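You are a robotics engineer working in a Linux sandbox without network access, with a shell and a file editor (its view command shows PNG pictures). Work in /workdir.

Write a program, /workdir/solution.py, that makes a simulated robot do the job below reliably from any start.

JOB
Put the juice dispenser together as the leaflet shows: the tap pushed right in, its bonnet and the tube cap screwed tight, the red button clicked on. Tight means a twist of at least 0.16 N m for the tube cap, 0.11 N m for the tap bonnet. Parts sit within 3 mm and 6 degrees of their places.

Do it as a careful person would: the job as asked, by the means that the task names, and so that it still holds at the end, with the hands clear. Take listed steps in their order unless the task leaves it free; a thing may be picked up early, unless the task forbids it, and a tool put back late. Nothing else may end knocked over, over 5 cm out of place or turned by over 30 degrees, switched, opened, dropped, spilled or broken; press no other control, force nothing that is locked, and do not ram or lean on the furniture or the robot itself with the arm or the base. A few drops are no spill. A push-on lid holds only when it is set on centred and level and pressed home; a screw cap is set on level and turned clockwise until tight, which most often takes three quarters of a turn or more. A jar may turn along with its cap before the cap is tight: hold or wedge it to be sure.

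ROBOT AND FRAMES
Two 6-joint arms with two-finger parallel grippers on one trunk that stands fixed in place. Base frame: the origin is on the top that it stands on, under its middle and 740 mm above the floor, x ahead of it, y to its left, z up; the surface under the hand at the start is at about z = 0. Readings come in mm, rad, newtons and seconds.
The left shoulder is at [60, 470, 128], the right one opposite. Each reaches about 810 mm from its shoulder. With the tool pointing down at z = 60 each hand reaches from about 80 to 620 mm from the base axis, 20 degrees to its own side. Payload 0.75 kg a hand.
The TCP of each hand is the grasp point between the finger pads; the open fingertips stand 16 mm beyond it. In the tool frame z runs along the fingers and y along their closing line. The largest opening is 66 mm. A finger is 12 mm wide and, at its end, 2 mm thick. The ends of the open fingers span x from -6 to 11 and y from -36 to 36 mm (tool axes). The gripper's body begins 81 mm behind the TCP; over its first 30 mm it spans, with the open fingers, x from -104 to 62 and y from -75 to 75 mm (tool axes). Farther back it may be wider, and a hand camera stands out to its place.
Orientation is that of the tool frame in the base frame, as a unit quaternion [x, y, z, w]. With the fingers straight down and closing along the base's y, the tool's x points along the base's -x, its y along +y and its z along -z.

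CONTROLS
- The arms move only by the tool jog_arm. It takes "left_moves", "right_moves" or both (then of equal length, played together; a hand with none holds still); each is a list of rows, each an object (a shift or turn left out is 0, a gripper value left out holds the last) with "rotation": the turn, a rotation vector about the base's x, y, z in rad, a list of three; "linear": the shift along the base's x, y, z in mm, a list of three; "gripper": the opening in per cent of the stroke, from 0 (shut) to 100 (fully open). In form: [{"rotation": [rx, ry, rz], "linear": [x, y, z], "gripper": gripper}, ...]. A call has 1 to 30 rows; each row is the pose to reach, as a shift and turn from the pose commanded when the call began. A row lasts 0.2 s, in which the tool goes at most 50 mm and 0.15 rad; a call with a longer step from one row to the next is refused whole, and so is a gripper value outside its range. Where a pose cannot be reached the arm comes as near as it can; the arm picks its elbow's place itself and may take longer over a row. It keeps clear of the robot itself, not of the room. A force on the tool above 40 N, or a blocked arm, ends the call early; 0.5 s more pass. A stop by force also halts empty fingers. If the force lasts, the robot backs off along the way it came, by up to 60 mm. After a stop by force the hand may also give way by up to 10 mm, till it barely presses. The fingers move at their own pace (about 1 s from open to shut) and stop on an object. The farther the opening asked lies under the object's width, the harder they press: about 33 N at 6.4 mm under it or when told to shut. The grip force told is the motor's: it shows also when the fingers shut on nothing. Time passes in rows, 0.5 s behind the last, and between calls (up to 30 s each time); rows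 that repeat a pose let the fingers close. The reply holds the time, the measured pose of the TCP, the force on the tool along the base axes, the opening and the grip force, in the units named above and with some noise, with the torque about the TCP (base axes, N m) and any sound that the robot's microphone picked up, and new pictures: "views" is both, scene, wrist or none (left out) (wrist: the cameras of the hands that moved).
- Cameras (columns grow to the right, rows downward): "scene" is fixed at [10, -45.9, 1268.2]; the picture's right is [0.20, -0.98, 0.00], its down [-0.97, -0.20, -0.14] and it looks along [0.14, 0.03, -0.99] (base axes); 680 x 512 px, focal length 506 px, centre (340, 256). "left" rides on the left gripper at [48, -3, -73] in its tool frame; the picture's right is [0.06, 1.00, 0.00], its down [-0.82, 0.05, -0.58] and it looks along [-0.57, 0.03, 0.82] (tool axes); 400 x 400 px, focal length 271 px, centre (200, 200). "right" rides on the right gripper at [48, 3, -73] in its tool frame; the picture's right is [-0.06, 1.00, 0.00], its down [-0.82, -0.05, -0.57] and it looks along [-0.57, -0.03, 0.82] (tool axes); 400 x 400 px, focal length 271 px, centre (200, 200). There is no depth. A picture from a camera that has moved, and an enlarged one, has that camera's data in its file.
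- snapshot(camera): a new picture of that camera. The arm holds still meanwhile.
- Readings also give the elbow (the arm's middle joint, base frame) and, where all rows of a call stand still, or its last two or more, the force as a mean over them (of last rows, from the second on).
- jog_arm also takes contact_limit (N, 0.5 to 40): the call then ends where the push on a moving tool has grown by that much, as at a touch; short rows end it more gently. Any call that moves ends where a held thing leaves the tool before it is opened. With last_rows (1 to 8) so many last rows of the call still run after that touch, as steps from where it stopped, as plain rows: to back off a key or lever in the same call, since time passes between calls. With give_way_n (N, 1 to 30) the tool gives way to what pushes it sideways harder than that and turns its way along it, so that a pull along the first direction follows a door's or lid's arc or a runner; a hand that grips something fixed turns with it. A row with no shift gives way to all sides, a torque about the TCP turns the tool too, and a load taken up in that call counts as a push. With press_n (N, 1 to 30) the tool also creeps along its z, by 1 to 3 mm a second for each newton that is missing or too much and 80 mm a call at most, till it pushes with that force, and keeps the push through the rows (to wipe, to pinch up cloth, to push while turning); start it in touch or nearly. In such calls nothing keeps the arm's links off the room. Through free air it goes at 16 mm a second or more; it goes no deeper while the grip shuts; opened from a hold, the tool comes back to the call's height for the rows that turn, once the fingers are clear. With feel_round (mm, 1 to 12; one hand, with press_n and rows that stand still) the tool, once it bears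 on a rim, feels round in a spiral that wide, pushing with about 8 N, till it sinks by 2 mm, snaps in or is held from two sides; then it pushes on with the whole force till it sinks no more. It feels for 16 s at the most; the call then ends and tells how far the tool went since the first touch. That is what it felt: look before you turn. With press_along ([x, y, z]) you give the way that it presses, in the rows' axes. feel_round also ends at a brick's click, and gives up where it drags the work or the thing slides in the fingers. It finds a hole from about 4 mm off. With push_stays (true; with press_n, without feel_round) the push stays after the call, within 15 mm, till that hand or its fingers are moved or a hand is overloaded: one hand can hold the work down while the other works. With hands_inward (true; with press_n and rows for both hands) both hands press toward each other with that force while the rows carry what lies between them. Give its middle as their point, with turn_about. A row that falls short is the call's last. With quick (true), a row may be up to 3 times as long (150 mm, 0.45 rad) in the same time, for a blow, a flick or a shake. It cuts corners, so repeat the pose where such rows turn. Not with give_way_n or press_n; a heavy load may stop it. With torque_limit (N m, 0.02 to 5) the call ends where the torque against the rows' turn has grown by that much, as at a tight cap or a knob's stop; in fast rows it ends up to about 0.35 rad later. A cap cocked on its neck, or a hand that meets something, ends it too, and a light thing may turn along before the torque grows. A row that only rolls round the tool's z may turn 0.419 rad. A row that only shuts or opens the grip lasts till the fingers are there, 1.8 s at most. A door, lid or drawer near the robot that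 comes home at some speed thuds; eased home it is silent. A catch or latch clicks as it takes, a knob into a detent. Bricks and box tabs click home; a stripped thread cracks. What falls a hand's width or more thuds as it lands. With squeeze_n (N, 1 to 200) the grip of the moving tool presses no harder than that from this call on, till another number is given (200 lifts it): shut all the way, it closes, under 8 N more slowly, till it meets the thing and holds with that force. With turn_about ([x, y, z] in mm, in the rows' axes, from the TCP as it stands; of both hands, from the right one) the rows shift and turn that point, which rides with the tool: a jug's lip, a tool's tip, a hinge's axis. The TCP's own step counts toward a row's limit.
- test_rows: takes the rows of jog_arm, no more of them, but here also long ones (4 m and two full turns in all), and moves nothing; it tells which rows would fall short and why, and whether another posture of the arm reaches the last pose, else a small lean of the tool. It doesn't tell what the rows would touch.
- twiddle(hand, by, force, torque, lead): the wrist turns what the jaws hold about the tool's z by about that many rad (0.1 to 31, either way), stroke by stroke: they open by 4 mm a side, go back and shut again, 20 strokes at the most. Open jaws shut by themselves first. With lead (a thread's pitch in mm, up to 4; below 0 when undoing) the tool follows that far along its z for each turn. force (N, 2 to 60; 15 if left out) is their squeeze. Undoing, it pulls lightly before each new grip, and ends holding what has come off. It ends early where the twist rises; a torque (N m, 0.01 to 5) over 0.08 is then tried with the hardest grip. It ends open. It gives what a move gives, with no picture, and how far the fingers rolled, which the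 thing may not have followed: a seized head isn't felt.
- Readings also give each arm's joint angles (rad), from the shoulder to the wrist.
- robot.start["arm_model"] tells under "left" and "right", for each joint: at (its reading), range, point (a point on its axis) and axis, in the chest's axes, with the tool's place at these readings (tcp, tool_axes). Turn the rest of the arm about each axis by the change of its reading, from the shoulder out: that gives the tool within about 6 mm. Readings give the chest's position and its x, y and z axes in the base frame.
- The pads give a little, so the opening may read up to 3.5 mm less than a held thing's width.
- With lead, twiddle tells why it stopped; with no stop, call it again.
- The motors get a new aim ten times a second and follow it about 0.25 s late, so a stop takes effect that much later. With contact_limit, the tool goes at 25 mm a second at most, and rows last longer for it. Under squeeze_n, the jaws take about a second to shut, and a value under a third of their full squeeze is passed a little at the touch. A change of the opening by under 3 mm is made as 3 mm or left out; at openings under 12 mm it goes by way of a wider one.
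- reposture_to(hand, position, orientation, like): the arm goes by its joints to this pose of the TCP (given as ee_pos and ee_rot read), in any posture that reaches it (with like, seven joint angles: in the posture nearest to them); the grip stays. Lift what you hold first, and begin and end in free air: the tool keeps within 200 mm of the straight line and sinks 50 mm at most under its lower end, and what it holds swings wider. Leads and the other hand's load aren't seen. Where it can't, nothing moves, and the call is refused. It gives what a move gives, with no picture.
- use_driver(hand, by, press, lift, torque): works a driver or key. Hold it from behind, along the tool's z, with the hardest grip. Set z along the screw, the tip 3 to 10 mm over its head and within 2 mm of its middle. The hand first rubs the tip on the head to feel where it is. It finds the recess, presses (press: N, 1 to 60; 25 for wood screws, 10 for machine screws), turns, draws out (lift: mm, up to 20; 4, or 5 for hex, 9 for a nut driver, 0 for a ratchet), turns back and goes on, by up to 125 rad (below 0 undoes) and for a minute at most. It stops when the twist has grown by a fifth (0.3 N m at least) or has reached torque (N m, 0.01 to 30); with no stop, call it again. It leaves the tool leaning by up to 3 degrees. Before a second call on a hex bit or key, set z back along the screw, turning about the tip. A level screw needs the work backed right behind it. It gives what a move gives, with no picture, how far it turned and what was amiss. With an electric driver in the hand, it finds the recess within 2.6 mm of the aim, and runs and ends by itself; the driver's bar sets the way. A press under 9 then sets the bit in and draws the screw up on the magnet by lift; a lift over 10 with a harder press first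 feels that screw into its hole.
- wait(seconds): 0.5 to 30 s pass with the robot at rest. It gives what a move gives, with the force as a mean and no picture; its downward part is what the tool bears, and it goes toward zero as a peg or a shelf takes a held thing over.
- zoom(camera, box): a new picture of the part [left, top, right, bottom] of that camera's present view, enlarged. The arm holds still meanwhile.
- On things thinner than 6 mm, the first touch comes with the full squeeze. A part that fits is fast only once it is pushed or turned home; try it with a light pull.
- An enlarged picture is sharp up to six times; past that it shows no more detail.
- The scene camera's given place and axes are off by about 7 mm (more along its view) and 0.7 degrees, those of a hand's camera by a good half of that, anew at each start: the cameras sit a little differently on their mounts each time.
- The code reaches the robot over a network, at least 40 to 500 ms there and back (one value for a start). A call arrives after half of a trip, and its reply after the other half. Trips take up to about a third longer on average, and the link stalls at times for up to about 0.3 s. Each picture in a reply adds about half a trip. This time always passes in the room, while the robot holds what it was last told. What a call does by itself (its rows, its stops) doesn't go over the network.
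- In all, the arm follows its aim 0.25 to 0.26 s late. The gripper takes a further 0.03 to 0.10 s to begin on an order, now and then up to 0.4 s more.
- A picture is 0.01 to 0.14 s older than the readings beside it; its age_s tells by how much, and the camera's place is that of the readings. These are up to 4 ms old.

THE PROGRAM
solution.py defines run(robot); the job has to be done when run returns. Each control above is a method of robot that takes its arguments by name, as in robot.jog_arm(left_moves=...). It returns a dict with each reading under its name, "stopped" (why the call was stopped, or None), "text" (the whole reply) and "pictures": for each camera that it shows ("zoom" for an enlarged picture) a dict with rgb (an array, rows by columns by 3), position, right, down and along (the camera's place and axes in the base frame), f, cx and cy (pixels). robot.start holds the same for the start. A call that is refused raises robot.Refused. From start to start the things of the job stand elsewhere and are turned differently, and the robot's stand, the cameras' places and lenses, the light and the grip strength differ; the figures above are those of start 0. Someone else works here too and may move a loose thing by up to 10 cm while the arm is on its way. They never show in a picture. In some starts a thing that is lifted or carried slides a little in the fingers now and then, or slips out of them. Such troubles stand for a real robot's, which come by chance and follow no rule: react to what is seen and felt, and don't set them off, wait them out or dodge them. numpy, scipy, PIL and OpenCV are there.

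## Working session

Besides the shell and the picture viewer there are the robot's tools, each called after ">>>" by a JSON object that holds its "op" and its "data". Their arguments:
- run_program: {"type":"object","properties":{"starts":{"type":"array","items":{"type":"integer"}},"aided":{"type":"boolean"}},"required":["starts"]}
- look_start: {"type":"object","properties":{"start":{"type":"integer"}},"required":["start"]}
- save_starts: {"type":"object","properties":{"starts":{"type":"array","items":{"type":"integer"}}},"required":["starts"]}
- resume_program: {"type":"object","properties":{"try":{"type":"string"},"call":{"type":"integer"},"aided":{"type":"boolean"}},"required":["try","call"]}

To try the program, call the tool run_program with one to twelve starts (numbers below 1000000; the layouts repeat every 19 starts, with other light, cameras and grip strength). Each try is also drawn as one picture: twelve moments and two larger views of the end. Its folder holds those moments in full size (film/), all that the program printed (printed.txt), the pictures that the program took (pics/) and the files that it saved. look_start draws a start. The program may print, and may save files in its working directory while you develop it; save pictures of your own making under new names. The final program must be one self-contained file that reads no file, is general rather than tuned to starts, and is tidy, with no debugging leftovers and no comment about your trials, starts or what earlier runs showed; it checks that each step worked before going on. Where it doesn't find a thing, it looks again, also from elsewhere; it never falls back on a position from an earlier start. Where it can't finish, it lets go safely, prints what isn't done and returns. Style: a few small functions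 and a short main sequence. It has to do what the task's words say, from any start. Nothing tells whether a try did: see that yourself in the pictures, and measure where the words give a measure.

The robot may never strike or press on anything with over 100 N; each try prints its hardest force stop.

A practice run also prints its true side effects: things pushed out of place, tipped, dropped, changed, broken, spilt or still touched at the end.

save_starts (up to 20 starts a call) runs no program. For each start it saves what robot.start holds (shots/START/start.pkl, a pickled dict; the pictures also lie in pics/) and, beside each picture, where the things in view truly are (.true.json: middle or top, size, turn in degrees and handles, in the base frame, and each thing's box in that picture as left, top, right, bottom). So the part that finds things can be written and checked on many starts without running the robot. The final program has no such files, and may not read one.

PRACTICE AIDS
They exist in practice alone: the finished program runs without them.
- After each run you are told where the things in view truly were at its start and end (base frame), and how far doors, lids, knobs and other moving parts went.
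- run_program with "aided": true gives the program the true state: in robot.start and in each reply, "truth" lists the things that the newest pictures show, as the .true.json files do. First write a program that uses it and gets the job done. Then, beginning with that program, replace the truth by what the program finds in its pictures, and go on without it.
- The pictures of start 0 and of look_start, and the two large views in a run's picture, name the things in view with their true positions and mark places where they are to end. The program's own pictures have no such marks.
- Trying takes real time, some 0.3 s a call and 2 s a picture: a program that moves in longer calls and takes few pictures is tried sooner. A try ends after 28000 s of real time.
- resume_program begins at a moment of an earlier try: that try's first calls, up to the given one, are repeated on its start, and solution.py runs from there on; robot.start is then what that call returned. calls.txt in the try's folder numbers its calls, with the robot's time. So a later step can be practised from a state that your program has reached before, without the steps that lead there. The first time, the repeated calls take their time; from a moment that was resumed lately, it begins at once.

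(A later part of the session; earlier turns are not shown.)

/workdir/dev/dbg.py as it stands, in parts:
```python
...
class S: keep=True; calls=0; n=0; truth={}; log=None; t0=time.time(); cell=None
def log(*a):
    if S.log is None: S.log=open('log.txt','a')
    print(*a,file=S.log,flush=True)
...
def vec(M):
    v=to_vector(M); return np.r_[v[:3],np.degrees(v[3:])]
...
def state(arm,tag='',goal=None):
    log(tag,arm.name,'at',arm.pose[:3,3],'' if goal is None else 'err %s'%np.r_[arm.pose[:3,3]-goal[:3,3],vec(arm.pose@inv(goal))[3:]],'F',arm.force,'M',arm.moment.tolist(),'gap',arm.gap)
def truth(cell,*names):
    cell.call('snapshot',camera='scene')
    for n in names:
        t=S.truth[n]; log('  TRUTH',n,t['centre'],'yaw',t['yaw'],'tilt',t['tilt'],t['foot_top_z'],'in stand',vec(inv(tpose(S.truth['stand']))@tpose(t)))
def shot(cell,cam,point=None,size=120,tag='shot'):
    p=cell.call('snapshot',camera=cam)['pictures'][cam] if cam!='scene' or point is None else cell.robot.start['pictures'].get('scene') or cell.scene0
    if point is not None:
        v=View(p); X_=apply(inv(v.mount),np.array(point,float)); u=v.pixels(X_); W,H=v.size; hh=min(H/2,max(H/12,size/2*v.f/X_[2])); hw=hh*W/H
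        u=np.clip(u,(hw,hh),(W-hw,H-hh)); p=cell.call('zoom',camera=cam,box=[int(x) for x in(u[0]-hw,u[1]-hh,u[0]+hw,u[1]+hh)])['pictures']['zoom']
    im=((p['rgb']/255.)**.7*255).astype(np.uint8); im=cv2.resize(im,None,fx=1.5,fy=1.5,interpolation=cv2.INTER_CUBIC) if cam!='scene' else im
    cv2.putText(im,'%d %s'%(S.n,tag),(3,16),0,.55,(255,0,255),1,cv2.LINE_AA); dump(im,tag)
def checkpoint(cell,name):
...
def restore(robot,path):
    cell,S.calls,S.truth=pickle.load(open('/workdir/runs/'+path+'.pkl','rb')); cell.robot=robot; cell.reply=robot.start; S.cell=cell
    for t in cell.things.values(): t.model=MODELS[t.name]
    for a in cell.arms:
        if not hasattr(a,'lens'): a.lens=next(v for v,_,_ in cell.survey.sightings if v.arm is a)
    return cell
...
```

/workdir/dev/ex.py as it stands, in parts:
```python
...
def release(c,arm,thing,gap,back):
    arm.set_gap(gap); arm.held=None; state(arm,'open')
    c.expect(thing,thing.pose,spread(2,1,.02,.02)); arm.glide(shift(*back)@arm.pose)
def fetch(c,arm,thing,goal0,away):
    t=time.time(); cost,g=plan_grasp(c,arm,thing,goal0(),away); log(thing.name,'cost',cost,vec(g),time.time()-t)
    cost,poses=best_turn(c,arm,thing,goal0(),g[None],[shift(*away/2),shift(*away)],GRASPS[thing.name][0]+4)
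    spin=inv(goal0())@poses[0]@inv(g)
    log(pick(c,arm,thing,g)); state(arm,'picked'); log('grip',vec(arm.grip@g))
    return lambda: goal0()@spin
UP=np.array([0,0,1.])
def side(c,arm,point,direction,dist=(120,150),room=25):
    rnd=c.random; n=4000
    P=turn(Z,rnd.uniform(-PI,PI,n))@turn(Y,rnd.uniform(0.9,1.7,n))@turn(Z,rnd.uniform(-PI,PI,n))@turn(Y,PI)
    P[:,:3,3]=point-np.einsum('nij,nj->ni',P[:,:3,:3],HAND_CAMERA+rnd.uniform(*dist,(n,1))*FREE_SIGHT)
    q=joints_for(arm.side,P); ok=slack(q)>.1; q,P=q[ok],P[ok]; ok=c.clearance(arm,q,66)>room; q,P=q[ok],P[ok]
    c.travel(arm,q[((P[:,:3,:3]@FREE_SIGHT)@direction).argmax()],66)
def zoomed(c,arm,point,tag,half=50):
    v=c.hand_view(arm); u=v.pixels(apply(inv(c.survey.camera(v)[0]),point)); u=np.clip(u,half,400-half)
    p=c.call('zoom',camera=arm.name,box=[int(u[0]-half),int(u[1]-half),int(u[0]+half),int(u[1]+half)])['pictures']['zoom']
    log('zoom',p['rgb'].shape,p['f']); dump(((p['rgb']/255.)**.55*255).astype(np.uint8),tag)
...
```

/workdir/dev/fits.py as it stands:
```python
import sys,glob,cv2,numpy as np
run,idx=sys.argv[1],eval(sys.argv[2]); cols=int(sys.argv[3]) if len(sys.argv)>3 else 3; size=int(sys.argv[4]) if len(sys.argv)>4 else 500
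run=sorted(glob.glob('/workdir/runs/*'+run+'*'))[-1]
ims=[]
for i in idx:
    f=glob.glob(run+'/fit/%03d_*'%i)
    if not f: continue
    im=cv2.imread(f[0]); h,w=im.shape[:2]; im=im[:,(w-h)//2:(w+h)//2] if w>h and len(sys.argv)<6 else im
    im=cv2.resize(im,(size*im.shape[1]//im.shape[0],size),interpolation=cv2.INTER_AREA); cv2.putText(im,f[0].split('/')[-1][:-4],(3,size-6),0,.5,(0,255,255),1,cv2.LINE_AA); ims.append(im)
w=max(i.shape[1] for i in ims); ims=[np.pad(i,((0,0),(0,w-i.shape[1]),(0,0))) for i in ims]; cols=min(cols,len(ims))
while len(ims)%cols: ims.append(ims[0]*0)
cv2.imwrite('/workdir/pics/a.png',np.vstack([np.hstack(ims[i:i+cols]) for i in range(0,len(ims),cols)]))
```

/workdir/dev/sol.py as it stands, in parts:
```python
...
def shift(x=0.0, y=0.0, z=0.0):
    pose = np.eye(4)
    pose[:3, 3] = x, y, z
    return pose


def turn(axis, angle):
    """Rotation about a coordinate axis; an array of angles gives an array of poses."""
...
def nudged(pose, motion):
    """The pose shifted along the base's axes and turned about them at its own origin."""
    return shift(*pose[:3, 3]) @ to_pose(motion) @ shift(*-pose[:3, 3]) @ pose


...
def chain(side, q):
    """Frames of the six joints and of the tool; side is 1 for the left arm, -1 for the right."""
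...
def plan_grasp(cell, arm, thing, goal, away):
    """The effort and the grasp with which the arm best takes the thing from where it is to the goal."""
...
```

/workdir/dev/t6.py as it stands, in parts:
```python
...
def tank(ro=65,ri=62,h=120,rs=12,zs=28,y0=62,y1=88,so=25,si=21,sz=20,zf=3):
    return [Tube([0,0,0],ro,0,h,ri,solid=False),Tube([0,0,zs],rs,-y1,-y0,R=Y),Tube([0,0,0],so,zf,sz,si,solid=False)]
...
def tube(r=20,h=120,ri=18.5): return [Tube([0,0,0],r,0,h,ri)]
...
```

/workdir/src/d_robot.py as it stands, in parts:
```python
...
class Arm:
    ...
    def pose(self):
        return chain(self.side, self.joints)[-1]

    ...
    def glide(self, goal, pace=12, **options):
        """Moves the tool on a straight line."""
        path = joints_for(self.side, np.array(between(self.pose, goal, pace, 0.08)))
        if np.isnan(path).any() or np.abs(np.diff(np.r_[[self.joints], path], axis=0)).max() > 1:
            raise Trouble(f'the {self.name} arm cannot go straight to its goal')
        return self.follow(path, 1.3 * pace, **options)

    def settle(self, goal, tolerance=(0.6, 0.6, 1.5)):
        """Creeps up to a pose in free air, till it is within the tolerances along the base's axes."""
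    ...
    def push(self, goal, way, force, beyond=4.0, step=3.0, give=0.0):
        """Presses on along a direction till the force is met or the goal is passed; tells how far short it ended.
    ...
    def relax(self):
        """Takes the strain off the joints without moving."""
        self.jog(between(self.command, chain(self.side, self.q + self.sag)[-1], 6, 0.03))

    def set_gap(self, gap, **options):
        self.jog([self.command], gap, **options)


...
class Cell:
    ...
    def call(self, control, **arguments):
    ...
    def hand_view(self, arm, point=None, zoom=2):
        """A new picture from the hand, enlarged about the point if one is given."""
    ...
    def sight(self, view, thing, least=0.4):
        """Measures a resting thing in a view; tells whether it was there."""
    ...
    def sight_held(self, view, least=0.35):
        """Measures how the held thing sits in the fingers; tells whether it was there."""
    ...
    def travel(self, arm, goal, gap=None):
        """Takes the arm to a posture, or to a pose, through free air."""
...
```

View /workdir/pics/a.png

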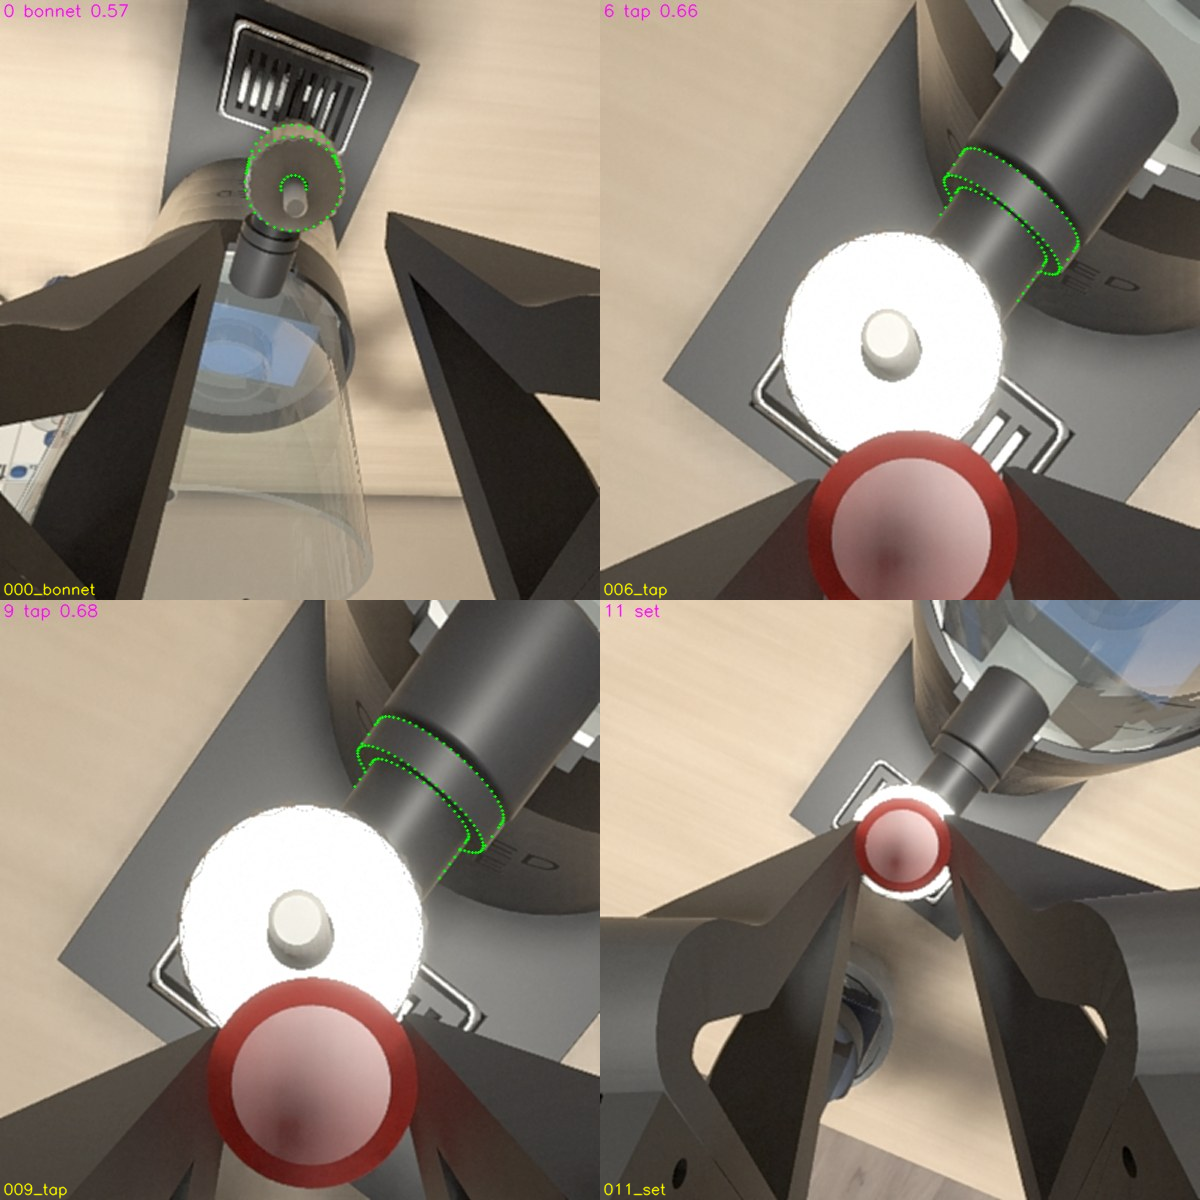

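```bash
cd /workdir; grep -n '^left_' runs/046_start16/log.txt | head; tail -5 runs/046_start16/calls.txt | cut -c1-300; cat > solution.py <<'E'
import sys; sys.path.insert(0,'/workdir/dev')
from ex import *
def run(robot):
    c=restore(robot,'043_start16/boset'); T=c.things; L,R=c.arms
    c.call('wait',seconds=.5); state(L,'start'); log([k for k in c.reply])
    for k in range(3):
        c.call('wait',seconds=10); state(L,'wait')
    R.jog([R.command@turn(Z,.2)]*3); state(L,'jog')
    R.set_gap(41); state(L,'open'); R.set_gap(0); state(L,'shut')
    r=c.call('twiddle',hand='right',by=.5,force=15,torque=0.16,lead=2); state(L,'twiddle'); c.call('wait',seconds=.5); state(L,'after')
E
```

```text
6:left_ee_pos: [298.5, -3.3, 254.2]
7:left_ee_rot: [0.771, 0.313, -0.525, 0.18]
8:left_contact_force: [0.7, -0.8, 1.1]
9:left_mean force: [1.95, -1.78, 1.09]
10:left_moment: [0.0, 0.02, -0.06]
11:left_finger_gap: 0.0
12:left_gripper_force: 25.9
13:left_joint angles: [0.75, 0.592, 0.0, 1.021, 1.169, 1.651, -1.595]
14:left_elbow: [218.7, 322.0, 344.0]
33:left_ee_pos: [298.5, -3.3, 254.3]
406 726.4 s snapshot
407 776.3 s twiddle
408 776.6 s snapshot
409 803.0 s twiddle
410 803.3 s snapshot
```

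>>> {"op": "resume_program", "data": {"try": "runs/043_start16", "call": 400, "aided": true}}

```text
start 16: the program ran to its end; ended at 695 s after 9 calls; force stops 0; side effects: jd tank is still touched; picture: runs/050_start16/film.png
truly, at the start (base frame, mm): dispenser stand middle [215.0, -18.0, 74.0], turned -103.0 degrees; drip pan middle [481.0, 12.0, 8.0], turned -77.0 degrees; drip grid middle [195.0, 154.0, 11.0], turned 150.0 degrees; cooling block middle [174.0, 347.0, 11.0], turned -171.0 degrees; juice tank middle [375.0, 314.0, 60.0], turned -27.0 degrees; tap body middle [367.0, -488.0, 12.0], turned 29.0 degrees; valve plunger middle [135.0, -342.0, 35.0], turned -112.0 degrees; ice tube middle [467.0, -103.0, 60.0], turned -118.0 degrees; tank lid middle [360.0, -320.0, 24.0], turned -101.0 degrees; tap bonnet middle [168.0, -184.0, 8.0], turned 80.0 degrees; tap button middle [185.0, -425.0, 8.0], turned -87.0 degrees; tube cap middle [336.0, -194.0, 8.0], turned -1.0 degrees; tap holder middle [167.0, -317.0, 14.0], turned -112.0 degrees; leaflet middle [565.0, -388.0, 133.0], turned -90.0 degrees
truly, at the end (base frame, mm): dispenser stand middle [215.0, -19.0, 74.0], turned -103.0 degrees; drip pan middle [141.0, 0.0, 14.0], turned -103.0 degrees; drip grid middle [141.0, -1.0, 21.0], turned 77.0 degrees; cooling block middle [259.0, -29.0, 123.0], turned -103.0 degrees; juice tank middle [248.0, -27.0, 195.0], turned -102.0 degrees; tap body middle [161.0, -9.0, 150.0], turned -102.0 degrees; valve plunger middle [139.0, -5.0, 173.0], turned 171.0 degrees; ice tube middle [467.0, -103.0, 60.0], turned -118.0 degrees; tank lid middle [360.0, -320.0, 24.0], turned -101.0 degrees; tap bonnet middle [139.0, -4.0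, 180.0], turned -38.0 degrees; tube cap middle [336.0, -194.0, 8.0], turned -1.0 degrees; tap holder middle [167.0, -316.0, 14.0], turned -112.0 degrees
```

```bash
cd /workdir; cat runs/050_start16/log.txt | cut -c1-520
```

```text
  #401 t=650 wait {'seconds': 0.5} STOP: None | 
start left at [304.2  -6.8 265. ]  F [ 4.4 -2.9 10.7] M [0.05, 0.01, 0.05] gap 0.0
['stopped', 'text', 'time_s', 'left_ee_pos', 'left_ee_rot', 'left_contact_force', 'left_mean force', 'left_moment', 'left_finger_gap', 'left_gripper_force', 'left_joint angles', 'left_elbow', 'right_ee_pos', 'right_ee_rot', 'right_contact_force', 'right_mean force', 'right_moment', 'right_finger_gap', 'right_gripper_force', 'right_joint angles', 'right_elbow', 'chest position', 'chest axes', 'truth', 'pictures']
  #402 t=661 wait {'seconds': 10} STOP: None | 
wait left at [304.2  -6.8 265. ]  F [ 3.9 -3.3 10.8] M [0.1, 0.01, 0.05] gap 0.0
  #403 t=672 wait {'seconds': 10} STOP: None | 
wait left at [304.2  -6.8 265. ]  F [ 4.2 -3.2 11.3] M [0.08, 0.01, 0.08] gap 0.0
  #404 t=682 wait {'seconds': 10} STOP: None | 
wait left at [304.2  -6.8 265. ]  F [ 4.6 -3.1 10.3] M [0.11, 0.02, 0.05] gap 0.0
jog left at [304.1  -6.8 265. ]  F [ 4.1 -3.5 12.2] M [0.13, 0.04, 0.07] gap 0.0
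open left at [304.1  -6.8 265. ]  F [ 4.7 -2.4 11.8] M [0.1, 0.0, 0.12] gap 0.0
shut left at [304.2  -6.8 265. ]  F [ 4.4 -2.6 11.3] M [0.12, 0.01, 0.08] gap 0.0
  #408 t=693 twiddle {'hand': 'right', 'by': 0.5, 'force': 15, 'torque': 0.16, 'lead': 2} STOP: None | fingers rolled: 0.506 / strokes: 1
twiddle left at [304.   -6.8 265. ]  F [ 4.  -4.2 10.4] M [0.07, 0.01, 0.08] gap 0.0
  #409 t=695 wait {'seconds': 0.5} STOP: None | 
after left at [304.   -6.8 265. ]  F [ 4.2 -4.5 11.1] M [0.08, -0.01, 0.04] gap 0.0
```

```bash
cd /workdir; cat > solution.py <<'E'
import sys; sys.path.insert(0,'/workdir/dev')
from ex import *
def tr(c):
    c.call('snapshot',camera='right'); t=S.truth; return 'button %s %s tilt %s | tap %s tilt %s | tank %s tilt %s'%(t['button']['centre'],t['button']['foot_top_z'],t['button']['tilt'],t['tap']['centre'],t['tap']['tilt'],t['tank']['centre'],t['tank']['tilt'])
def run(robot):
    c=restore(robot,'049_start16/buset'); T=c.things; L,R=c.arms
    L.command=chain(1,L.q+L.sag)[-1]; g=L.pose
    L.push(g,-UP,22,15,2); state(L,'braced',g); log('lag',vec(L.command@inv(L.reading)),L.command[:3,3]-L.reading[:3,3]); log(tr(c))
    g=R.pose
    for k in range(14):
        R.push(g,-UP,R.force[2]+.01,15,1.5) if 0 else None
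        e=g[:3,3]-R.pose[:3,3]; e[2]=0
        R.jog([nudged(R.command,np.r_[.5*e+(0,0,-2),0,0,0])]*3); state(R,'press %d'%k,g); log('   mean',c.reply.get('right_mean force'),c.reply.get('left_mean force'),L.pose[:3,3],[x for x in c.reply if 'sound' in x]); log(tr(c))
        if R.force[2]>28: break
    checkpoint(c,'pressed')
E
```

```text
(no output)
```

>>> {"op": "resume_program", "data": {"try": "runs/049_start16", "call": 602, "aided": true}}

```text
start 16: the program ran to its end; ended at 1138 s after 46 calls; force stops 0; side effects: jd button is still touched; jd tank is still touched; picture: runs/051_start16/film.png
truly, at the start (base frame, mm): dispenser stand middle [215.0, -18.0, 74.0], turned -103.0 degrees; drip pan middle [481.0, 12.0, 8.0], turned -77.0 degrees; drip grid middle [195.0, 154.0, 11.0], turned 150.0 degrees; cooling block middle [174.0, 347.0, 11.0], turned -171.0 degrees; juice tank middle [375.0, 314.0, 60.0], turned -27.0 degrees; tap body middle [367.0, -488.0, 12.0], turned 29.0 degrees; valve plunger middle [135.0, -342.0, 35.0], turned -112.0 degrees; ice tube middle [467.0, -103.0, 60.0], turned -118.0 degrees; tank lid middle [360.0, -320.0, 24.0], turned -101.0 degrees; tap bonnet middle [168.0, -184.0, 8.0], turned 80.0 degrees; tap button middle [185.0, -425.0, 8.0], turned -87.0 degrees; tube cap middle [336.0, -194.0, 8.0], turned -1.0 degrees; tap holder middle [167.0, -317.0, 14.0], turned -112.0 degrees; leaflet middle [565.0, -388.0, 133.0], turned -90.0 degrees
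truly, at the end (base frame, mm): dispenser stand middle [215.0, -19.0, 74.0], turned -103.0 degrees; drip pan middle [141.0, 0.0, 14.0], turned -103.0 degrees; drip grid middle [141.0, -1.0, 21.0], turned 77.0 degrees; cooling block middle [259.0, -29.0, 123.0], turned -103.0 degrees; juice tank middle [248.0, -28.0, 195.0], turned -103.0 degrees; tap body middle [161.0, -8.0, 150.0], turned -103.0 degrees; valve plunger middle [140.0, -2.0, 172.0], turned 177.0 degrees; ice tube middle [467.0, -103.0, 60.0], turned -118.0 degrees; tank lid middle [360.0, -320.0, 24.0], turned -101.0 degrees; tap bonnet middle [139.0, -3.0, 174.0], turned 0.0 degrees; tap button middle [139.0, -2.0, 195.0], turned 99.0 degrees; tube cap middle [336.0, -194.0, 8.0], turned -1.0 degrees; tap holder middle [167.0, -316.0, 14.0], turned -112.0 degrees
checkpoint pressed 648
```

```bash
cd /workdir; cat runs/051_start16/log.txt | cut -c1-260
```

```text
braced left at [303.1  -7.  265.3] err [ 0.1  0.2 -0.3 -0.6  0.   0.8] F [ 6.2 -3.4 22.5] M [0.38, 0.1, -0.27] gap 0.0
lag [ 11.5  -7.6 -10.9   1.5  -1.3   0.1] [  5.6 -13.7  -4.3]
button [139.0, -3.0, 199.0] [190.0, 207.0] tilt 1 | tap [161.0, -8.0, 150.0] tilt 1 | tank [248.0, -28.0, 195.0] tilt 0
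press 0 right at [134.2  -8.2 206.4] err [ 0.1  0.  -1.4  0.1  0.1  0. ] F [-1.   4.6  3.5] M [-0.19, -0.04, -0.08] gap 20.2
   mean [-0.38, 4.49, 3.96] [5.57, -3.65, 23.05] [303.1  -7.  265.3] []
button [139.0, -3.0, 197.0] [189.0, 205.0] tilt 1 | tap [161.0, -8.0, 150.0] tilt 1 | tank [248.0, -28.0, 195.0] tilt 0
press 1 right at [134.5  -7.8 205.9] err [ 0.4  0.4 -1.9  0.2  0.1  0.1] F [-0.3  5.9  6.2] M [-0.22, 0.03, -0.05] gap 20.2
   mean [-0.36, 5.52, 6.38] [5.62, -3.51, 22.95] [303.1  -7.  265.3] []
button [139.0, -2.0, 197.0] [188.0, 205.0] tilt 1 | tap [161.0, -8.0, 150.0] tilt 1 | tank [248.0, -28.0, 195.0] tilt 0
press 2 right at [134.6  -7.5 205.6] err [ 0.6  0.7 -2.2  0.5  0.   0. ] F [0.2 6.2 9.8] M [-0.21, 0.0, -0.1] gap 20.2
   mean [-1.02, 5.71, 9.05] [5.61, -3.48, 22.93] [303.1  -7.  265.3] []
button [139.0, -2.0, 197.0] [188.0, 205.0] tilt 1 | tap [161.0, -8.0, 150.0] tilt 1 | tank [248.0, -28.0, 195.0] tilt 0
press 3 right at [134.7  -8.  205.6] err [ 0.6  0.1 -2.3  0.9 -0.1  0.1] F [-0.9  5.9 10.2] M [-0.21, -0.04, -0.03] gap 20.2
   mean [-0.63, 5.29, 10.58] [5.68, -3.37, 22.77] [303.1  -7.  265.3] []
button [140.0, -2.0, 197.0] [188.0, 205.0] tilt 2 | tap [161.0, -8.0, 150.0] tilt 1 | tank [248.0, -28.0, 195.0] tilt 0
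press 4 right at [134.8  -8.2 205.5] err [ 0.7 -0.1 -2.4  1.2 -0.3  0. ] F [-0.3  5.4 11.7] M [-0.22, 0.0, -0.07] gap 20.2
   mean [-0.53, 5.44, 11.47] [5.31, -3.81, 22.88] [303.1  -7.  265.3] []
button [140.0, -2.0, 196.0] [188.0, 205.0] tilt 2 | tap [161.0, -8.0, 150.0] tilt 1 | tank [248.0, -28.0, 195.0] tilt 0
press 5 right at [134.4  -7.5 205.6] err [ 0.3  0.6 -2.3  1.4 -0.3  0.2] F [-1.3  4.5 13.7] M [-0.21, -0.05, -0.12] gap 20.2
   mean [-1.0, 4.53, 12.75] [5.53, -3.37, 23.31] [303.1  -7.  265.3] []
button [139.0, -2.0, 196.0] [188.0, 205.0] tilt 2 | tap [161.0, -8.0, 150.0] tilt 1 | tank [248.0, -28.0, 195.0] tilt 0
press 6 right at [134.9  -8.2 205.4] err [ 0.8 -0.  -2.5  1.6 -0.3  0.3] F [-0.1  3.5 13. ] M [-0.14, -0.03, -0.08] gap 20.2
   mean [-1.09, 3.81, 13.67] [5.17, -3.41, 23.17] [303.1  -7.  265.3] []
button [139.0, -2.0, 196.0] [188.0, 205.0] tilt 2 | tap [161.0, -8.0, 150.0] tilt 1 | tank [248.0, -28.0, 195.0] tilt 0
press 7 right at [134.3  -7.5 205.3] err [ 0.3  0.7 -2.6  1.8 -0.4  0.2] F [-0.5  4.1 13.6] M [-0.18, -0.02, -0.07] gap 20.2
   mean [-0.81, 3.83, 14.46] [5.41, -3.45, 23.16] [303.1  -7.  265.3] []
button [139.0, -2.0, 196.0] [188.0, 205.0] tilt 2 | tap [161.0, -8.0, 150.0] tilt 1 | tank [248.0, -28.0, 195.0] tilt 0
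press 8 right at [134.4  -7.5 205.2] err [ 0.4  0.7 -2.6  1.9 -0.5  0.1] F [-0.5  3.8 15.3] M [-0.17, -0.04, -0.08] gap 20.2
   mean [-0.22, 4.23, 15.61] [5.37, -3.39, 22.97] [303.1  -7.  265.3] []
button [139.0, -2.0, 196.0] [188.0, 205.0] tilt 3 | tap [161.0, -8.0, 150.0] tilt 2 | tank [248.0, -28.0, 195.0] tilt 0
press 9 right at [134.5  -7.5 205. ] err [ 0.4  0.7 -2.8  2.3 -0.5  0.2] F [-0.5  2.7 17.2] M [-0.19, -0.05, -0.1] gap 20.2
   mean [-0.8, 2.98, 16.89] [5.58, -3.54, 22.63] [303.1  -7.  265.3] []
button [139.0, -2.0, 196.0] [187.0, 205.0] tilt 3 | tap [161.0, -8.0, 150.0] tilt 2 | tank [248.0, -28.0, 195.0] tilt 0
press 10 right at [134.5  -7.5 204.8] err [ 0.4  0.7 -3.   2.6 -0.5  0.2] F [-0.6  2.4 18.3] M [-0.16, -0.05, -0.06] gap 20.2
   mean [-0.37, 2.99, 18.24] [5.56, -3.46, 22.89] [303.1  -7.  265.3] []
button [139.0, -2.0, 196.0] [187.0, 205.0] tilt 3 | tap [161.0, -8.0, 150.0] tilt 2 | tank [248.0, -28.0, 195.0] tilt 0
press 11 right at [134.5  -7.6 204.7] err [ 0.4  0.6 -3.1  2.8 -0.6  0.2] F [-0.4  3.5 19.6] M [-0.14, -0.06, -0.05] gap 20.2
   mean [-0.81, 2.6, 19.7] [5.31, -3.91, 22.88] [303.1  -7.1 265.3] []
button [139.0, -2.0, 196.0] [187.0, 205.0] tilt 3 | tap [161.0, -8.0, 150.0] tilt 2 | tank [248.0, -28.0, 195.0] tilt 0
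  #645 t=1135 jog_arm {} STOP: None | heard: snap
press 12 right at [134.6  -8.  204.1] err [ 0.6  0.2 -3.7  3.  -0.8  0.2] F [-1.4  1.6 20.8] M [-0.21, -0.09, -0.1] gap 20.2
   mean [-0.94, 2.43, 20.76] [5.59, -3.88, 22.86] [303.1  -7.1 265.3] []
button [139.0, -2.0, 195.0] [187.0, 204.0] tilt 3 | tap [161.0, -8.0, 150.0] tilt 2 | tank [248.0, -28.0, 195.0] tilt 0
press 13 right at [134.7  -8.1 204. ] err [ 0.6  0.1 -3.8  3.2 -0.9  0.3] F [-1.6  3.3 22.7] M [-0.19, -0.06, -0.09] gap 20.2
   mean [-0.9, 3.04, 22.44] [5.2, -3.75, 22.97] [303.1  -7.1 265.3] []
button [139.0, -2.0, 195.0] [187.0, 204.0] tilt 3 | tap [161.0, -8.0, 150.0] tilt 2 | tank [248.0, -28.0, 195.0] tilt 0
CHECKPOINT pressed call 648
```

```bash
cd /workdir; cat > solution.py <<'E'
import sys; sys.path.insert(0,'/workdir/dev')
from ex import *
def run(robot):
    c=restore(robot,'051_start16/pressed'); T=c.things; L,R=c.arms; bu=T['button']; tank=T['tank']; tube=T['tube']
    R.relax(); release(c,R,bu,34,(0,0,60)); L.relax(); L.glide(shift(z=30)@L.pose); truth(c,'button','bonnet','tap','tank')
    c.travel(L,np.array([-.1,-.4,1.6,0,1.7,0]),66)
    checkpoint(c,'button')
    goal=lambda: tank.pose@shift(z=3)
    for arm in R,L:
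        for h in 30,60,90,125,135:
            cost,g=plan_grasp(c,arm,tube,goal(),np.array([0,0,float(h)])); log(arm.name,h,cost,vec(g))
    for n,z in(('cap',117),('lid',112)):
        for h in 10,20,30,50:
            cost,g=plan_grasp(c,R,T[n],tank.pose@shift(z=z),np.array([0,0,float(h)])); log(n,h,cost,vec(g))
    side(c,R,tube.pose[:3,3]+(0,0,20),np.array([1,0,-.3]),(130,160)); shot(c,'right',tag='tube'); zoomed(c,R,tube.pose[:3,3]+(0,0,15),'foot',70)
E
```

```text
(no output)
```

>>> {"op": "resume_program", "data": {"try": "runs/051_start16", "call": 648, "aided": true}}

```text
start 16: the program crashed; ended at 1157 s after 8 calls; force stops 0; side effects: none; picture: runs/052_start16/film.png
truly, at the start (base frame, mm): dispenser stand middle [215.0, -18.0, 74.0], turned -103.0 degrees; drip pan middle [481.0, 12.0, 8.0], turned -77.0 degrees; drip grid middle [195.0, 154.0, 11.0], turned 150.0 degrees; cooling block middle [174.0, 347.0, 11.0], turned -171.0 degrees; juice tank middle [375.0, 314.0, 60.0], turned -27.0 degrees; tap body middle [367.0, -488.0, 12.0], turned 29.0 degrees; valve plunger middle [135.0, -342.0, 35.0], turned -112.0 degrees; ice tube middle [467.0, -103.0, 60.0], turned -118.0 degrees; tank lid middle [360.0, -320.0, 24.0], turned -101.0 degrees; tap bonnet middle [168.0, -184.0, 8.0], turned 80.0 degrees; tap button middle [185.0, -425.0, 8.0], turned -87.0 degrees; tube cap middle [336.0, -194.0, 8.0], turned -1.0 degrees; tap holder middle [167.0, -317.0, 14.0], turned -112.0 degrees; leaflet middle [565.0, -388.0, 133.0], turned -90.0 degrees
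truly, at the end (base frame, mm): dispenser stand middle [215.0, -19.0, 74.0], turned -103.0 degrees; drip pan middle [141.0, 0.0, 14.0], turned -103.0 degrees; drip grid middle [141.0, -1.0, 21.0], turned 77.0 degrees; cooling block middle [259.0, -29.0, 123.0], turned -103.0 degrees; juice tank middle [248.0, -28.0, 195.0], turned -103.0 degrees; tap body middle [161.0, -8.0, 150.0], turned -103.0 degrees; valve plunger middle [139.0, -2.0, 173.0], turned 178.0 degrees; ice tube middle [467.0, -103.0, 60.0], turned -118.0 degrees; tank lid middle [360.0, -320.0, 24.0], turned -101.0 degrees; tap bonnet middle [139.0, -3.0, 174.0], turned 0.0 degrees; tap button middle [138.0, -2.0, 196.0], turned 99.0 degrees; tube cap middle [336.0, -194.0, 8.0], turned -1.0 degrees; tap holder middle [167.0, -316.0, 14.0], turned -112.0 degrees
checkpoint button 656
Traceback (most recent call last):
  File "solution.py", line 15, in run
    side(c,R,tube.pose[:3,3]+(0,0,20),np.array([1,0,-.3]),(130,160)); shot(c,'right',tag='tube'); zoomed(c,R,tube.pose[:3,3]+(0,0,15),'foot',70)
    ~~~~^^^^^^^^^^^^^^^^^^^^^^^^^^^^^^^^^^^^^^^^^^^^^^^^^^^^^^^^^^^^
  File "/workdir/dev/ex.py", line 29, in side
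    c.travel(arm,q[((P[:,:3,:3]@FREE_SIGHT)@direction).argmax()],66)
                   ~~~~~~~~~~~~~~~~~~~~~~~~~~~~~~~~~~~~~~~~~~^^
ValueError: attempt to get argmax of an empty sequence
```

```bash
cd /workdir; cat runs/052_start16/log.txt | cut -c1-260;  python3 dev/fits.py 052 "[0,1]" 2 600
```

```text
open right at [134.7  -8.2 204.2]  F [-0.4 -2.7 -1.3] M [0.18, 0.0, 0.05] gap 34.4
  TRUTH button [138.0, -2.0, 196.0] yaw 99.0 tilt 2 [187.0, 204.0] in stand [   0.8 -123.2  188.    -0.    -0.  -158. ]
  TRUTH bonnet [139.0, -3.0, 174.0] yaw 0.0 tilt 2 [165.0, 183.0] in stand [   1.5 -122.   166.     0.     0.   103. ]
  TRUTH tap [161.0, -8.0, 150.0] yaw -103.0 tilt 2 [121.0, 179.0] in stand [   1.4 -121.4  154.3    0.     0.     0. ]
  TRUTH tank [248.0, -28.0, 195.0] yaw -103.0 tilt 0 [135.0, 255.0] in stand [  1.3   1.2 135.    0.    0.    0. ]
CHECKPOINT button call 656
right 30 0.8124822200755055 [  -0.6    0.2  114.2 -175.5   30.9   12.3]
right 60 1.1399427846163226 [   4.1    2.3  113.1   42.6 -158.8    6. ]
right 90 1.3818740215259704 [   5.1    2.9  112.3   40.5 -151.3    8.6]
right 125 1.9860307986622316 [   5.1    2.9  112.3   40.5 -151.3    8.6]
right 135 2.1749310420348342 [   4.5   -5.4  111.4  -63.4 -135.9  -18.2]
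left 30 inf [  2.   0. 114.  -0. 180.   0.]
left 60 inf [  2.   0. 114.  -0. 180.   0.]
left 90 inf [  2.   0. 114.  -0. 180.   0.]
left 125 inf [  2.   0. 114.  -0. 180.   0.]
left 135 inf [  2.   0. 114.  -0. 180.   0.]
cap 10 0.8057780606790154 [ -0.9  -1.1  18.9 -73.  156.5   5.1]
cap 20 0.9160368720111874 [   0.9    2.6   18.6   95.4 -136.3   13.4]
cap 30 0.9240480450725833 [   0.9    2.6   18.6   95.4 -136.3   13.4]
cap 50 0.9864666809360446 [   0.9    2.6   18.6   95.4 -136.3   13.4]
lid 10 0.925057778928686 [ -3.    3.6  48.6 155.8 -72.6  21.9]
lid 20 0.9428409101843098 [ -3.    3.6  48.6 155.8 -72.6  21.9]
lid 30 1.0579016515679391 [ -3.    3.6  48.6 155.8 -72.6  21.9]
lid 50 1.2436994531125594 [ -5.8   1.   47.8 173.4 -15.2  36.9]Traceback (most recent call last):
  File "/workdir/dev/fits.py", line 10, in <module>
    w=max(i.shape[1] for i in ims); ims=[np.pad(i,((0,0),(0,w-i.shape[1]),(0,0))) for i in ims]; cols=min(cols,len(ims))
ValueError: max() iterable argument is empty
```

View /workdir/pics/a.png

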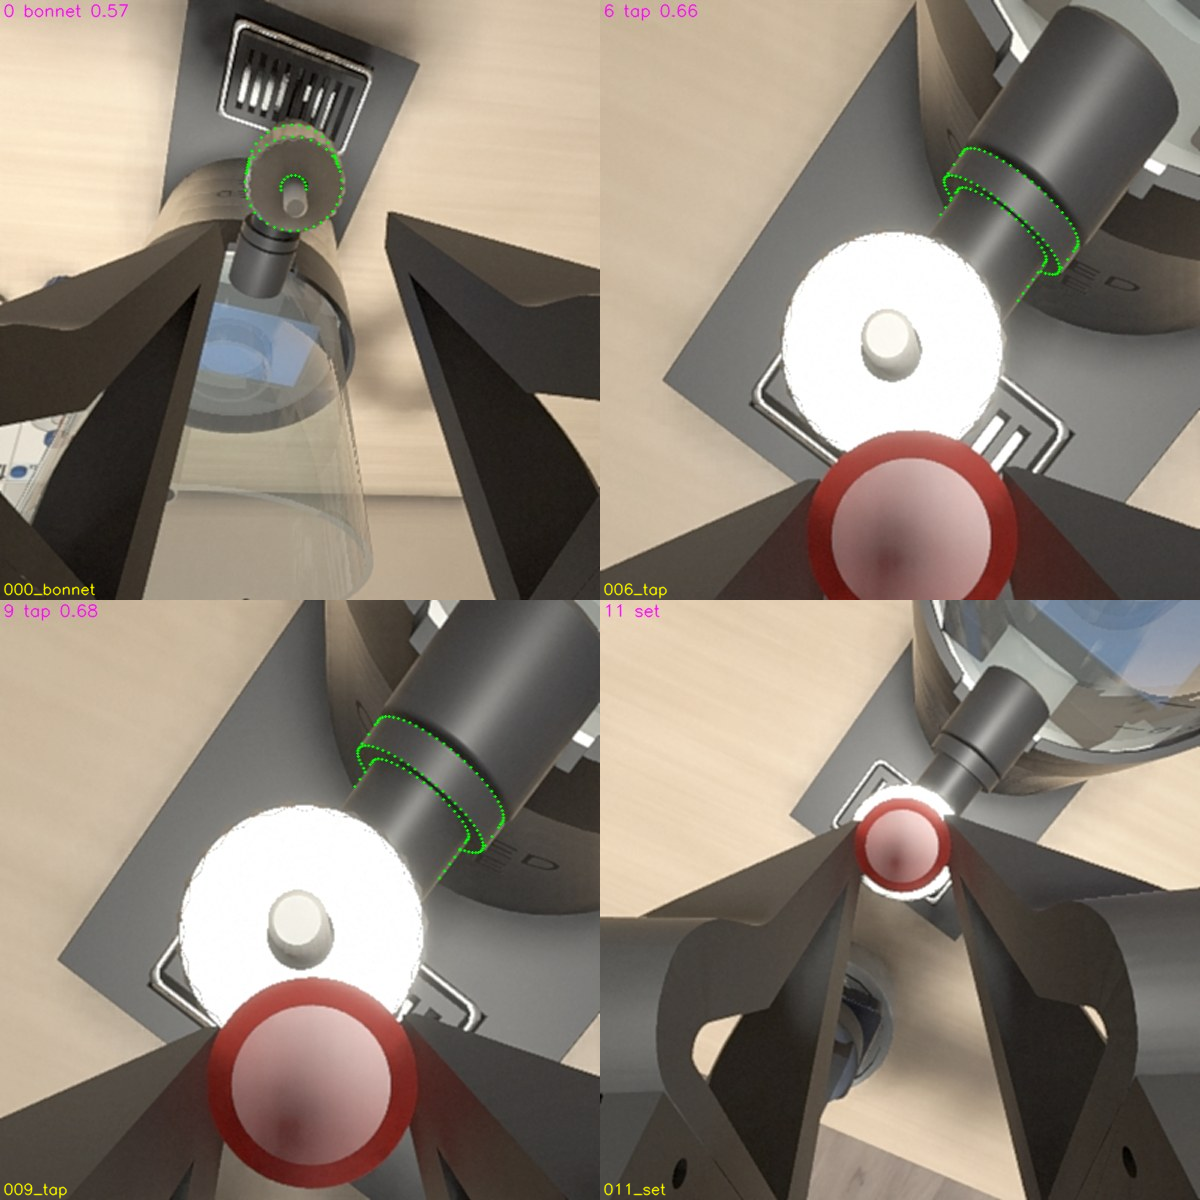

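```bash
cd /workdir; cat > solution.py <<'E'
import sys; sys.path.insert(0,'/workdir/dev')
from ex import *
def run(robot):
    c=restore(robot,'052_start16/button'); T=c.things; L,R=c.arms; tank=T['tank']; tube=T['tube']; st=T['stand']
    goal0=lambda: tank.pose@shift(z=3)
    goal=fetch(c,R,tube,goal0,np.array([0,0,135.])); shot(c,'right',tag='held')
    tool=lambda d: shift(z=d)@goal()@inv(R.grip)
    c.travel(R,tool(132)); v=c.hand_view(R); c.sight_held(v); c.sight(v,tank); c.sight(v,st); truth(c,'tube','tank')
    for d in 60,32,22:
        R.glide(tool(d+3),pace=10); R.settle(tool(d),(.6,.6,1.5)); state(R,'hover',tool(d)); v=c.hand_view(R); c.sight_held(v); c.sight(v,tank); truth(c,'tube')
    R.settle(tool(21),(.5,.5,1.5)); checkpoint(c,'tubehover'); truth(c,'tube')
    R.glide(tool(0),pace=3,free=False); state(R,'down',tool(0)); truth(c,'tube'); shot(c,'right',tag='down')
    checkpoint(c,'tubedown')
E
```

```text
(no output)
```

>>> {"op": "resume_program", "data": {"try": "runs/052_start16", "call": 656, "aided": true}}

```text
start 16: the program ran to its end; ended at 1220 s after 43 calls; force stops 0; side effects: jd tube is still touched; picture: runs/053_start16/film.png
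truly, at the start (base frame, mm): dispenser stand middle [215.0, -18.0, 74.0], turned -103.0 degrees; drip pan middle [481.0, 12.0, 8.0], turned -77.0 degrees; drip grid middle [195.0, 154.0, 11.0], turned 150.0 degrees; cooling block middle [174.0, 347.0, 11.0], turned -171.0 degrees; juice tank middle [375.0, 314.0, 60.0], turned -27.0 degrees; tap body middle [367.0, -488.0, 12.0], turned 29.0 degrees; valve plunger middle [135.0, -342.0, 35.0], turned -112.0 degrees; ice tube middle [467.0, -103.0, 60.0], turned -118.0 degrees; tank lid middle [360.0, -320.0, 24.0], turned -101.0 degrees; tap bonnet middle [168.0, -184.0, 8.0], turned 80.0 degrees; tap button middle [185.0, -425.0, 8.0], turned -87.0 degrees; tube cap middle [336.0, -194.0, 8.0], turned -1.0 degrees; tap holder middle [167.0, -317.0, 14.0], turned -112.0 degrees; leaflet middle [565.0, -388.0, 133.0], turned -90.0 degrees
truly, at the end (base frame, mm): dispenser stand middle [215.0, -19.0, 74.0], turned -103.0 degrees; drip pan middle [141.0, 0.0, 14.0], turned -103.0 degrees; drip grid middle [141.0, -1.0, 21.0], turned 77.0 degrees; cooling block middle [259.0, -29.0, 123.0], turned -103.0 degrees; juice tank middle [247.0, -28.0, 195.0], turned -103.0 degrees; tap body middle [161.0, -8.0, 150.0], turned -103.0 degrees; ice tube middle [258.0, -29.0, 199.0], turned -30.0 degrees; tank lid middle [360.0, -320.0, 24.0], turned -101.0 degrees; tap bonnet middle [139.0, -3.0, 174.0], turned 0.0 degrees; tap button middle [138.0, -2.0, 196.0], turned 99.0 degrees; tube cap middle [336.0, -194.0, 8.0], turned -1.0 degrees; tap holder middle [167.0, -316.0, 14.0], turned -112.0 degrees
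checkpoint tubehover 695
checkpoint tubedown 699
```

```bash
cd /workdir; cat runs/053_start16/log.txt | cut -c1-260;  python3 dev/fits.py 053 "[0,2,4,5,7,8,11,12,13]" 3 500
```

```text
tube cost 2.1749310420348342 [   4.5   -5.4  111.4  -63.4 -135.9  -18.2] 0.35553598403930664
  slow route 1.1s 3
  fit 0 right tube score 0.66 n 90 surprise 1.0 moved [ 3.9  6.7  0.   0.  -0.   0. ] vs truth [ 3.   4.6  0.   0.  -0.   0. ]
  fit 1 right tube score 0.66 n 105 surprise 0.4 moved [ 0.2  0.2  0.2  0.1 -0.   0. ] vs truth [ 3.1  4.6  0.2  0.1 -0.   0. ]
  fit 2 right tube score 0.35 n 91 surprise 1.3 moved [ 2.3  0.1 -0.9 -0.6 -1.  -0.3] vs truth [ 3.9  3.8 16.1 -0.7 -1.4 -2.1]
True
picked right at [ 463.7 -109.2  145.4]  F [-0.3  0.3 -6.3] M [0.07, -0.15, 0.02] gap 38.4
grip [-0.6  0.6  1.7 -0.3 -1.1 -0.1]
  fit 4 right tube score 0.49 n 89 surprise 1.6 moved [ 0.2  0.5 -2.5  0.6 -0.1 -0. ] vs truth [ 3.4  1.1 13.2  2.8  0.2 -2.1]
  fit 5 right tank score 0.51 n 141 surprise 2.5 moved [-0.9 -0.2 -0.1 -0.4  0.7  0. ] vs truth [-0.6  1.5  0.1 -0.3  1.2  0.7]
  fit 6 right stand score 0.73 n 134 surprise 0.9 moved [ 0.5  0.9  0.1  0.  -0.   0. ] vs truth [ 1.5  4.2  0.2  0.3  0.2 -0.3]
  TRUTH tube [261.0, -28.0, 322.0] yaw -30.0 tilt 3 [260.0, 383.0] in stand [ -1.6   2.5 262.    0.    0.   73. ]
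  TRUTH tank [248.0, -28.0, 195.0] yaw -103.0 tilt 0 [135.0, 255.0] in stand [  1.3   1.2 135.    0.    0.    0. ]
hover right at [260.7 -39.4 313.9] err [-0.8  0.4  0.4  0.2 -0.2  0.3] F [2.3 5.3 1.6] M [-0.14, -0.01, 0.01] gap 38.4
  fit 7 right tube score 0.59 n 89 surprise 1.0 moved [-0.5 -0.  -1.7 -0.   0.3  0. ] vs truth [ 2.2 -0.3 11.8  1.3  0.9 -2. ]
  fit 8 right tank score 0.47 n 215 surprise 1.9 moved [-0.1  0.4 -0.5 -0.2  0.5 -0. ] vs truth [ 0.   2.  -0.5 -0.2  1.2  0.7]
  TRUTH tube [258.0, -28.0, 245.0] yaw -30.0 tilt 2 [184.0, 306.0] in stand [ -0.9  -0.4 185.    0.    0.   73. ]
hover right at [261.4 -40.7 287.7] err [-0.2 -0.3  1.   0.1 -0.1  0. ] F [4.  6.1 2.2] M [-0.12, 0.14, 0.08] gap 38.4
  fit 9 right tube score 0.66 n 88 surprise 1.5 moved [-0.4  0.2 -2.1  0.8  0.6  0. ] vs truth [ 2.7  0.7 10.4  1.9  1.2 -2.3]
  fit 10 right tank score 0.48 n 267 surprise 1.5 moved [-0.2  0.  -0.3 -0.2  0.4 -0. ] vs truth [-0.1  1.8 -0.5 -0.3  1.2  0.6]
  TRUTH tube [258.0, -30.0, 218.0] yaw -30.0 tilt 2 [157.0, 279.0] in stand [  1.    0.1 158.    0.    0.   73. ]
hover right at [262.  -38.1 279. ] err [ 0.5  0.7 -0.  -0.  -0.1  0.1] F [1.1 2.2 2.7] M [-0.16, 0.06, 0.05] gap 38.4
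  fit 11 right tube score 0.70 n 88 surprise 0.5 moved [ 1.4 -1.6 -0.4 -0.8 -0.4  0. ] vs truth [ 3.5 -0.7  9.   0.3  0.1 -2.2]
  fit 12 right tank score 0.47 n 301 surprise 1.2 moved [-0.3  0.3 -0.  -0.1  0.3 -0. ] vs truth [-0.2  2.  -0.3 -0.3  1.2  0.6]
  TRUTH tube [259.0, -30.0, 210.0] yaw -30.0 tilt 0 [150.0, 270.0] in stand [  0.8   1.  150.    0.    0.   73. ]
CHECKPOINT tubehover call 695
  TRUTH tube [259.0, -29.0, 209.0] yaw -30.0 tilt 0 [149.0, 269.0] in stand [ -0.2   0.8 149.    0.    0.   73. ]
down right at [260.5 -37.7 268.1] err [-0.8  0.9 10.6  1.3 -0.2 -0.1] F [2.9 3.8 9.2] M [-0.19, 0.1, 0.11] gap 38.4
  TRUTH tube [258.0, -29.0, 199.0] yaw -30.0 tilt 1 [139.0, 260.0] in stand [  0.1  -0.2 139.    0.    0.   73. ]
CHECKPOINT tubedown call 699
```

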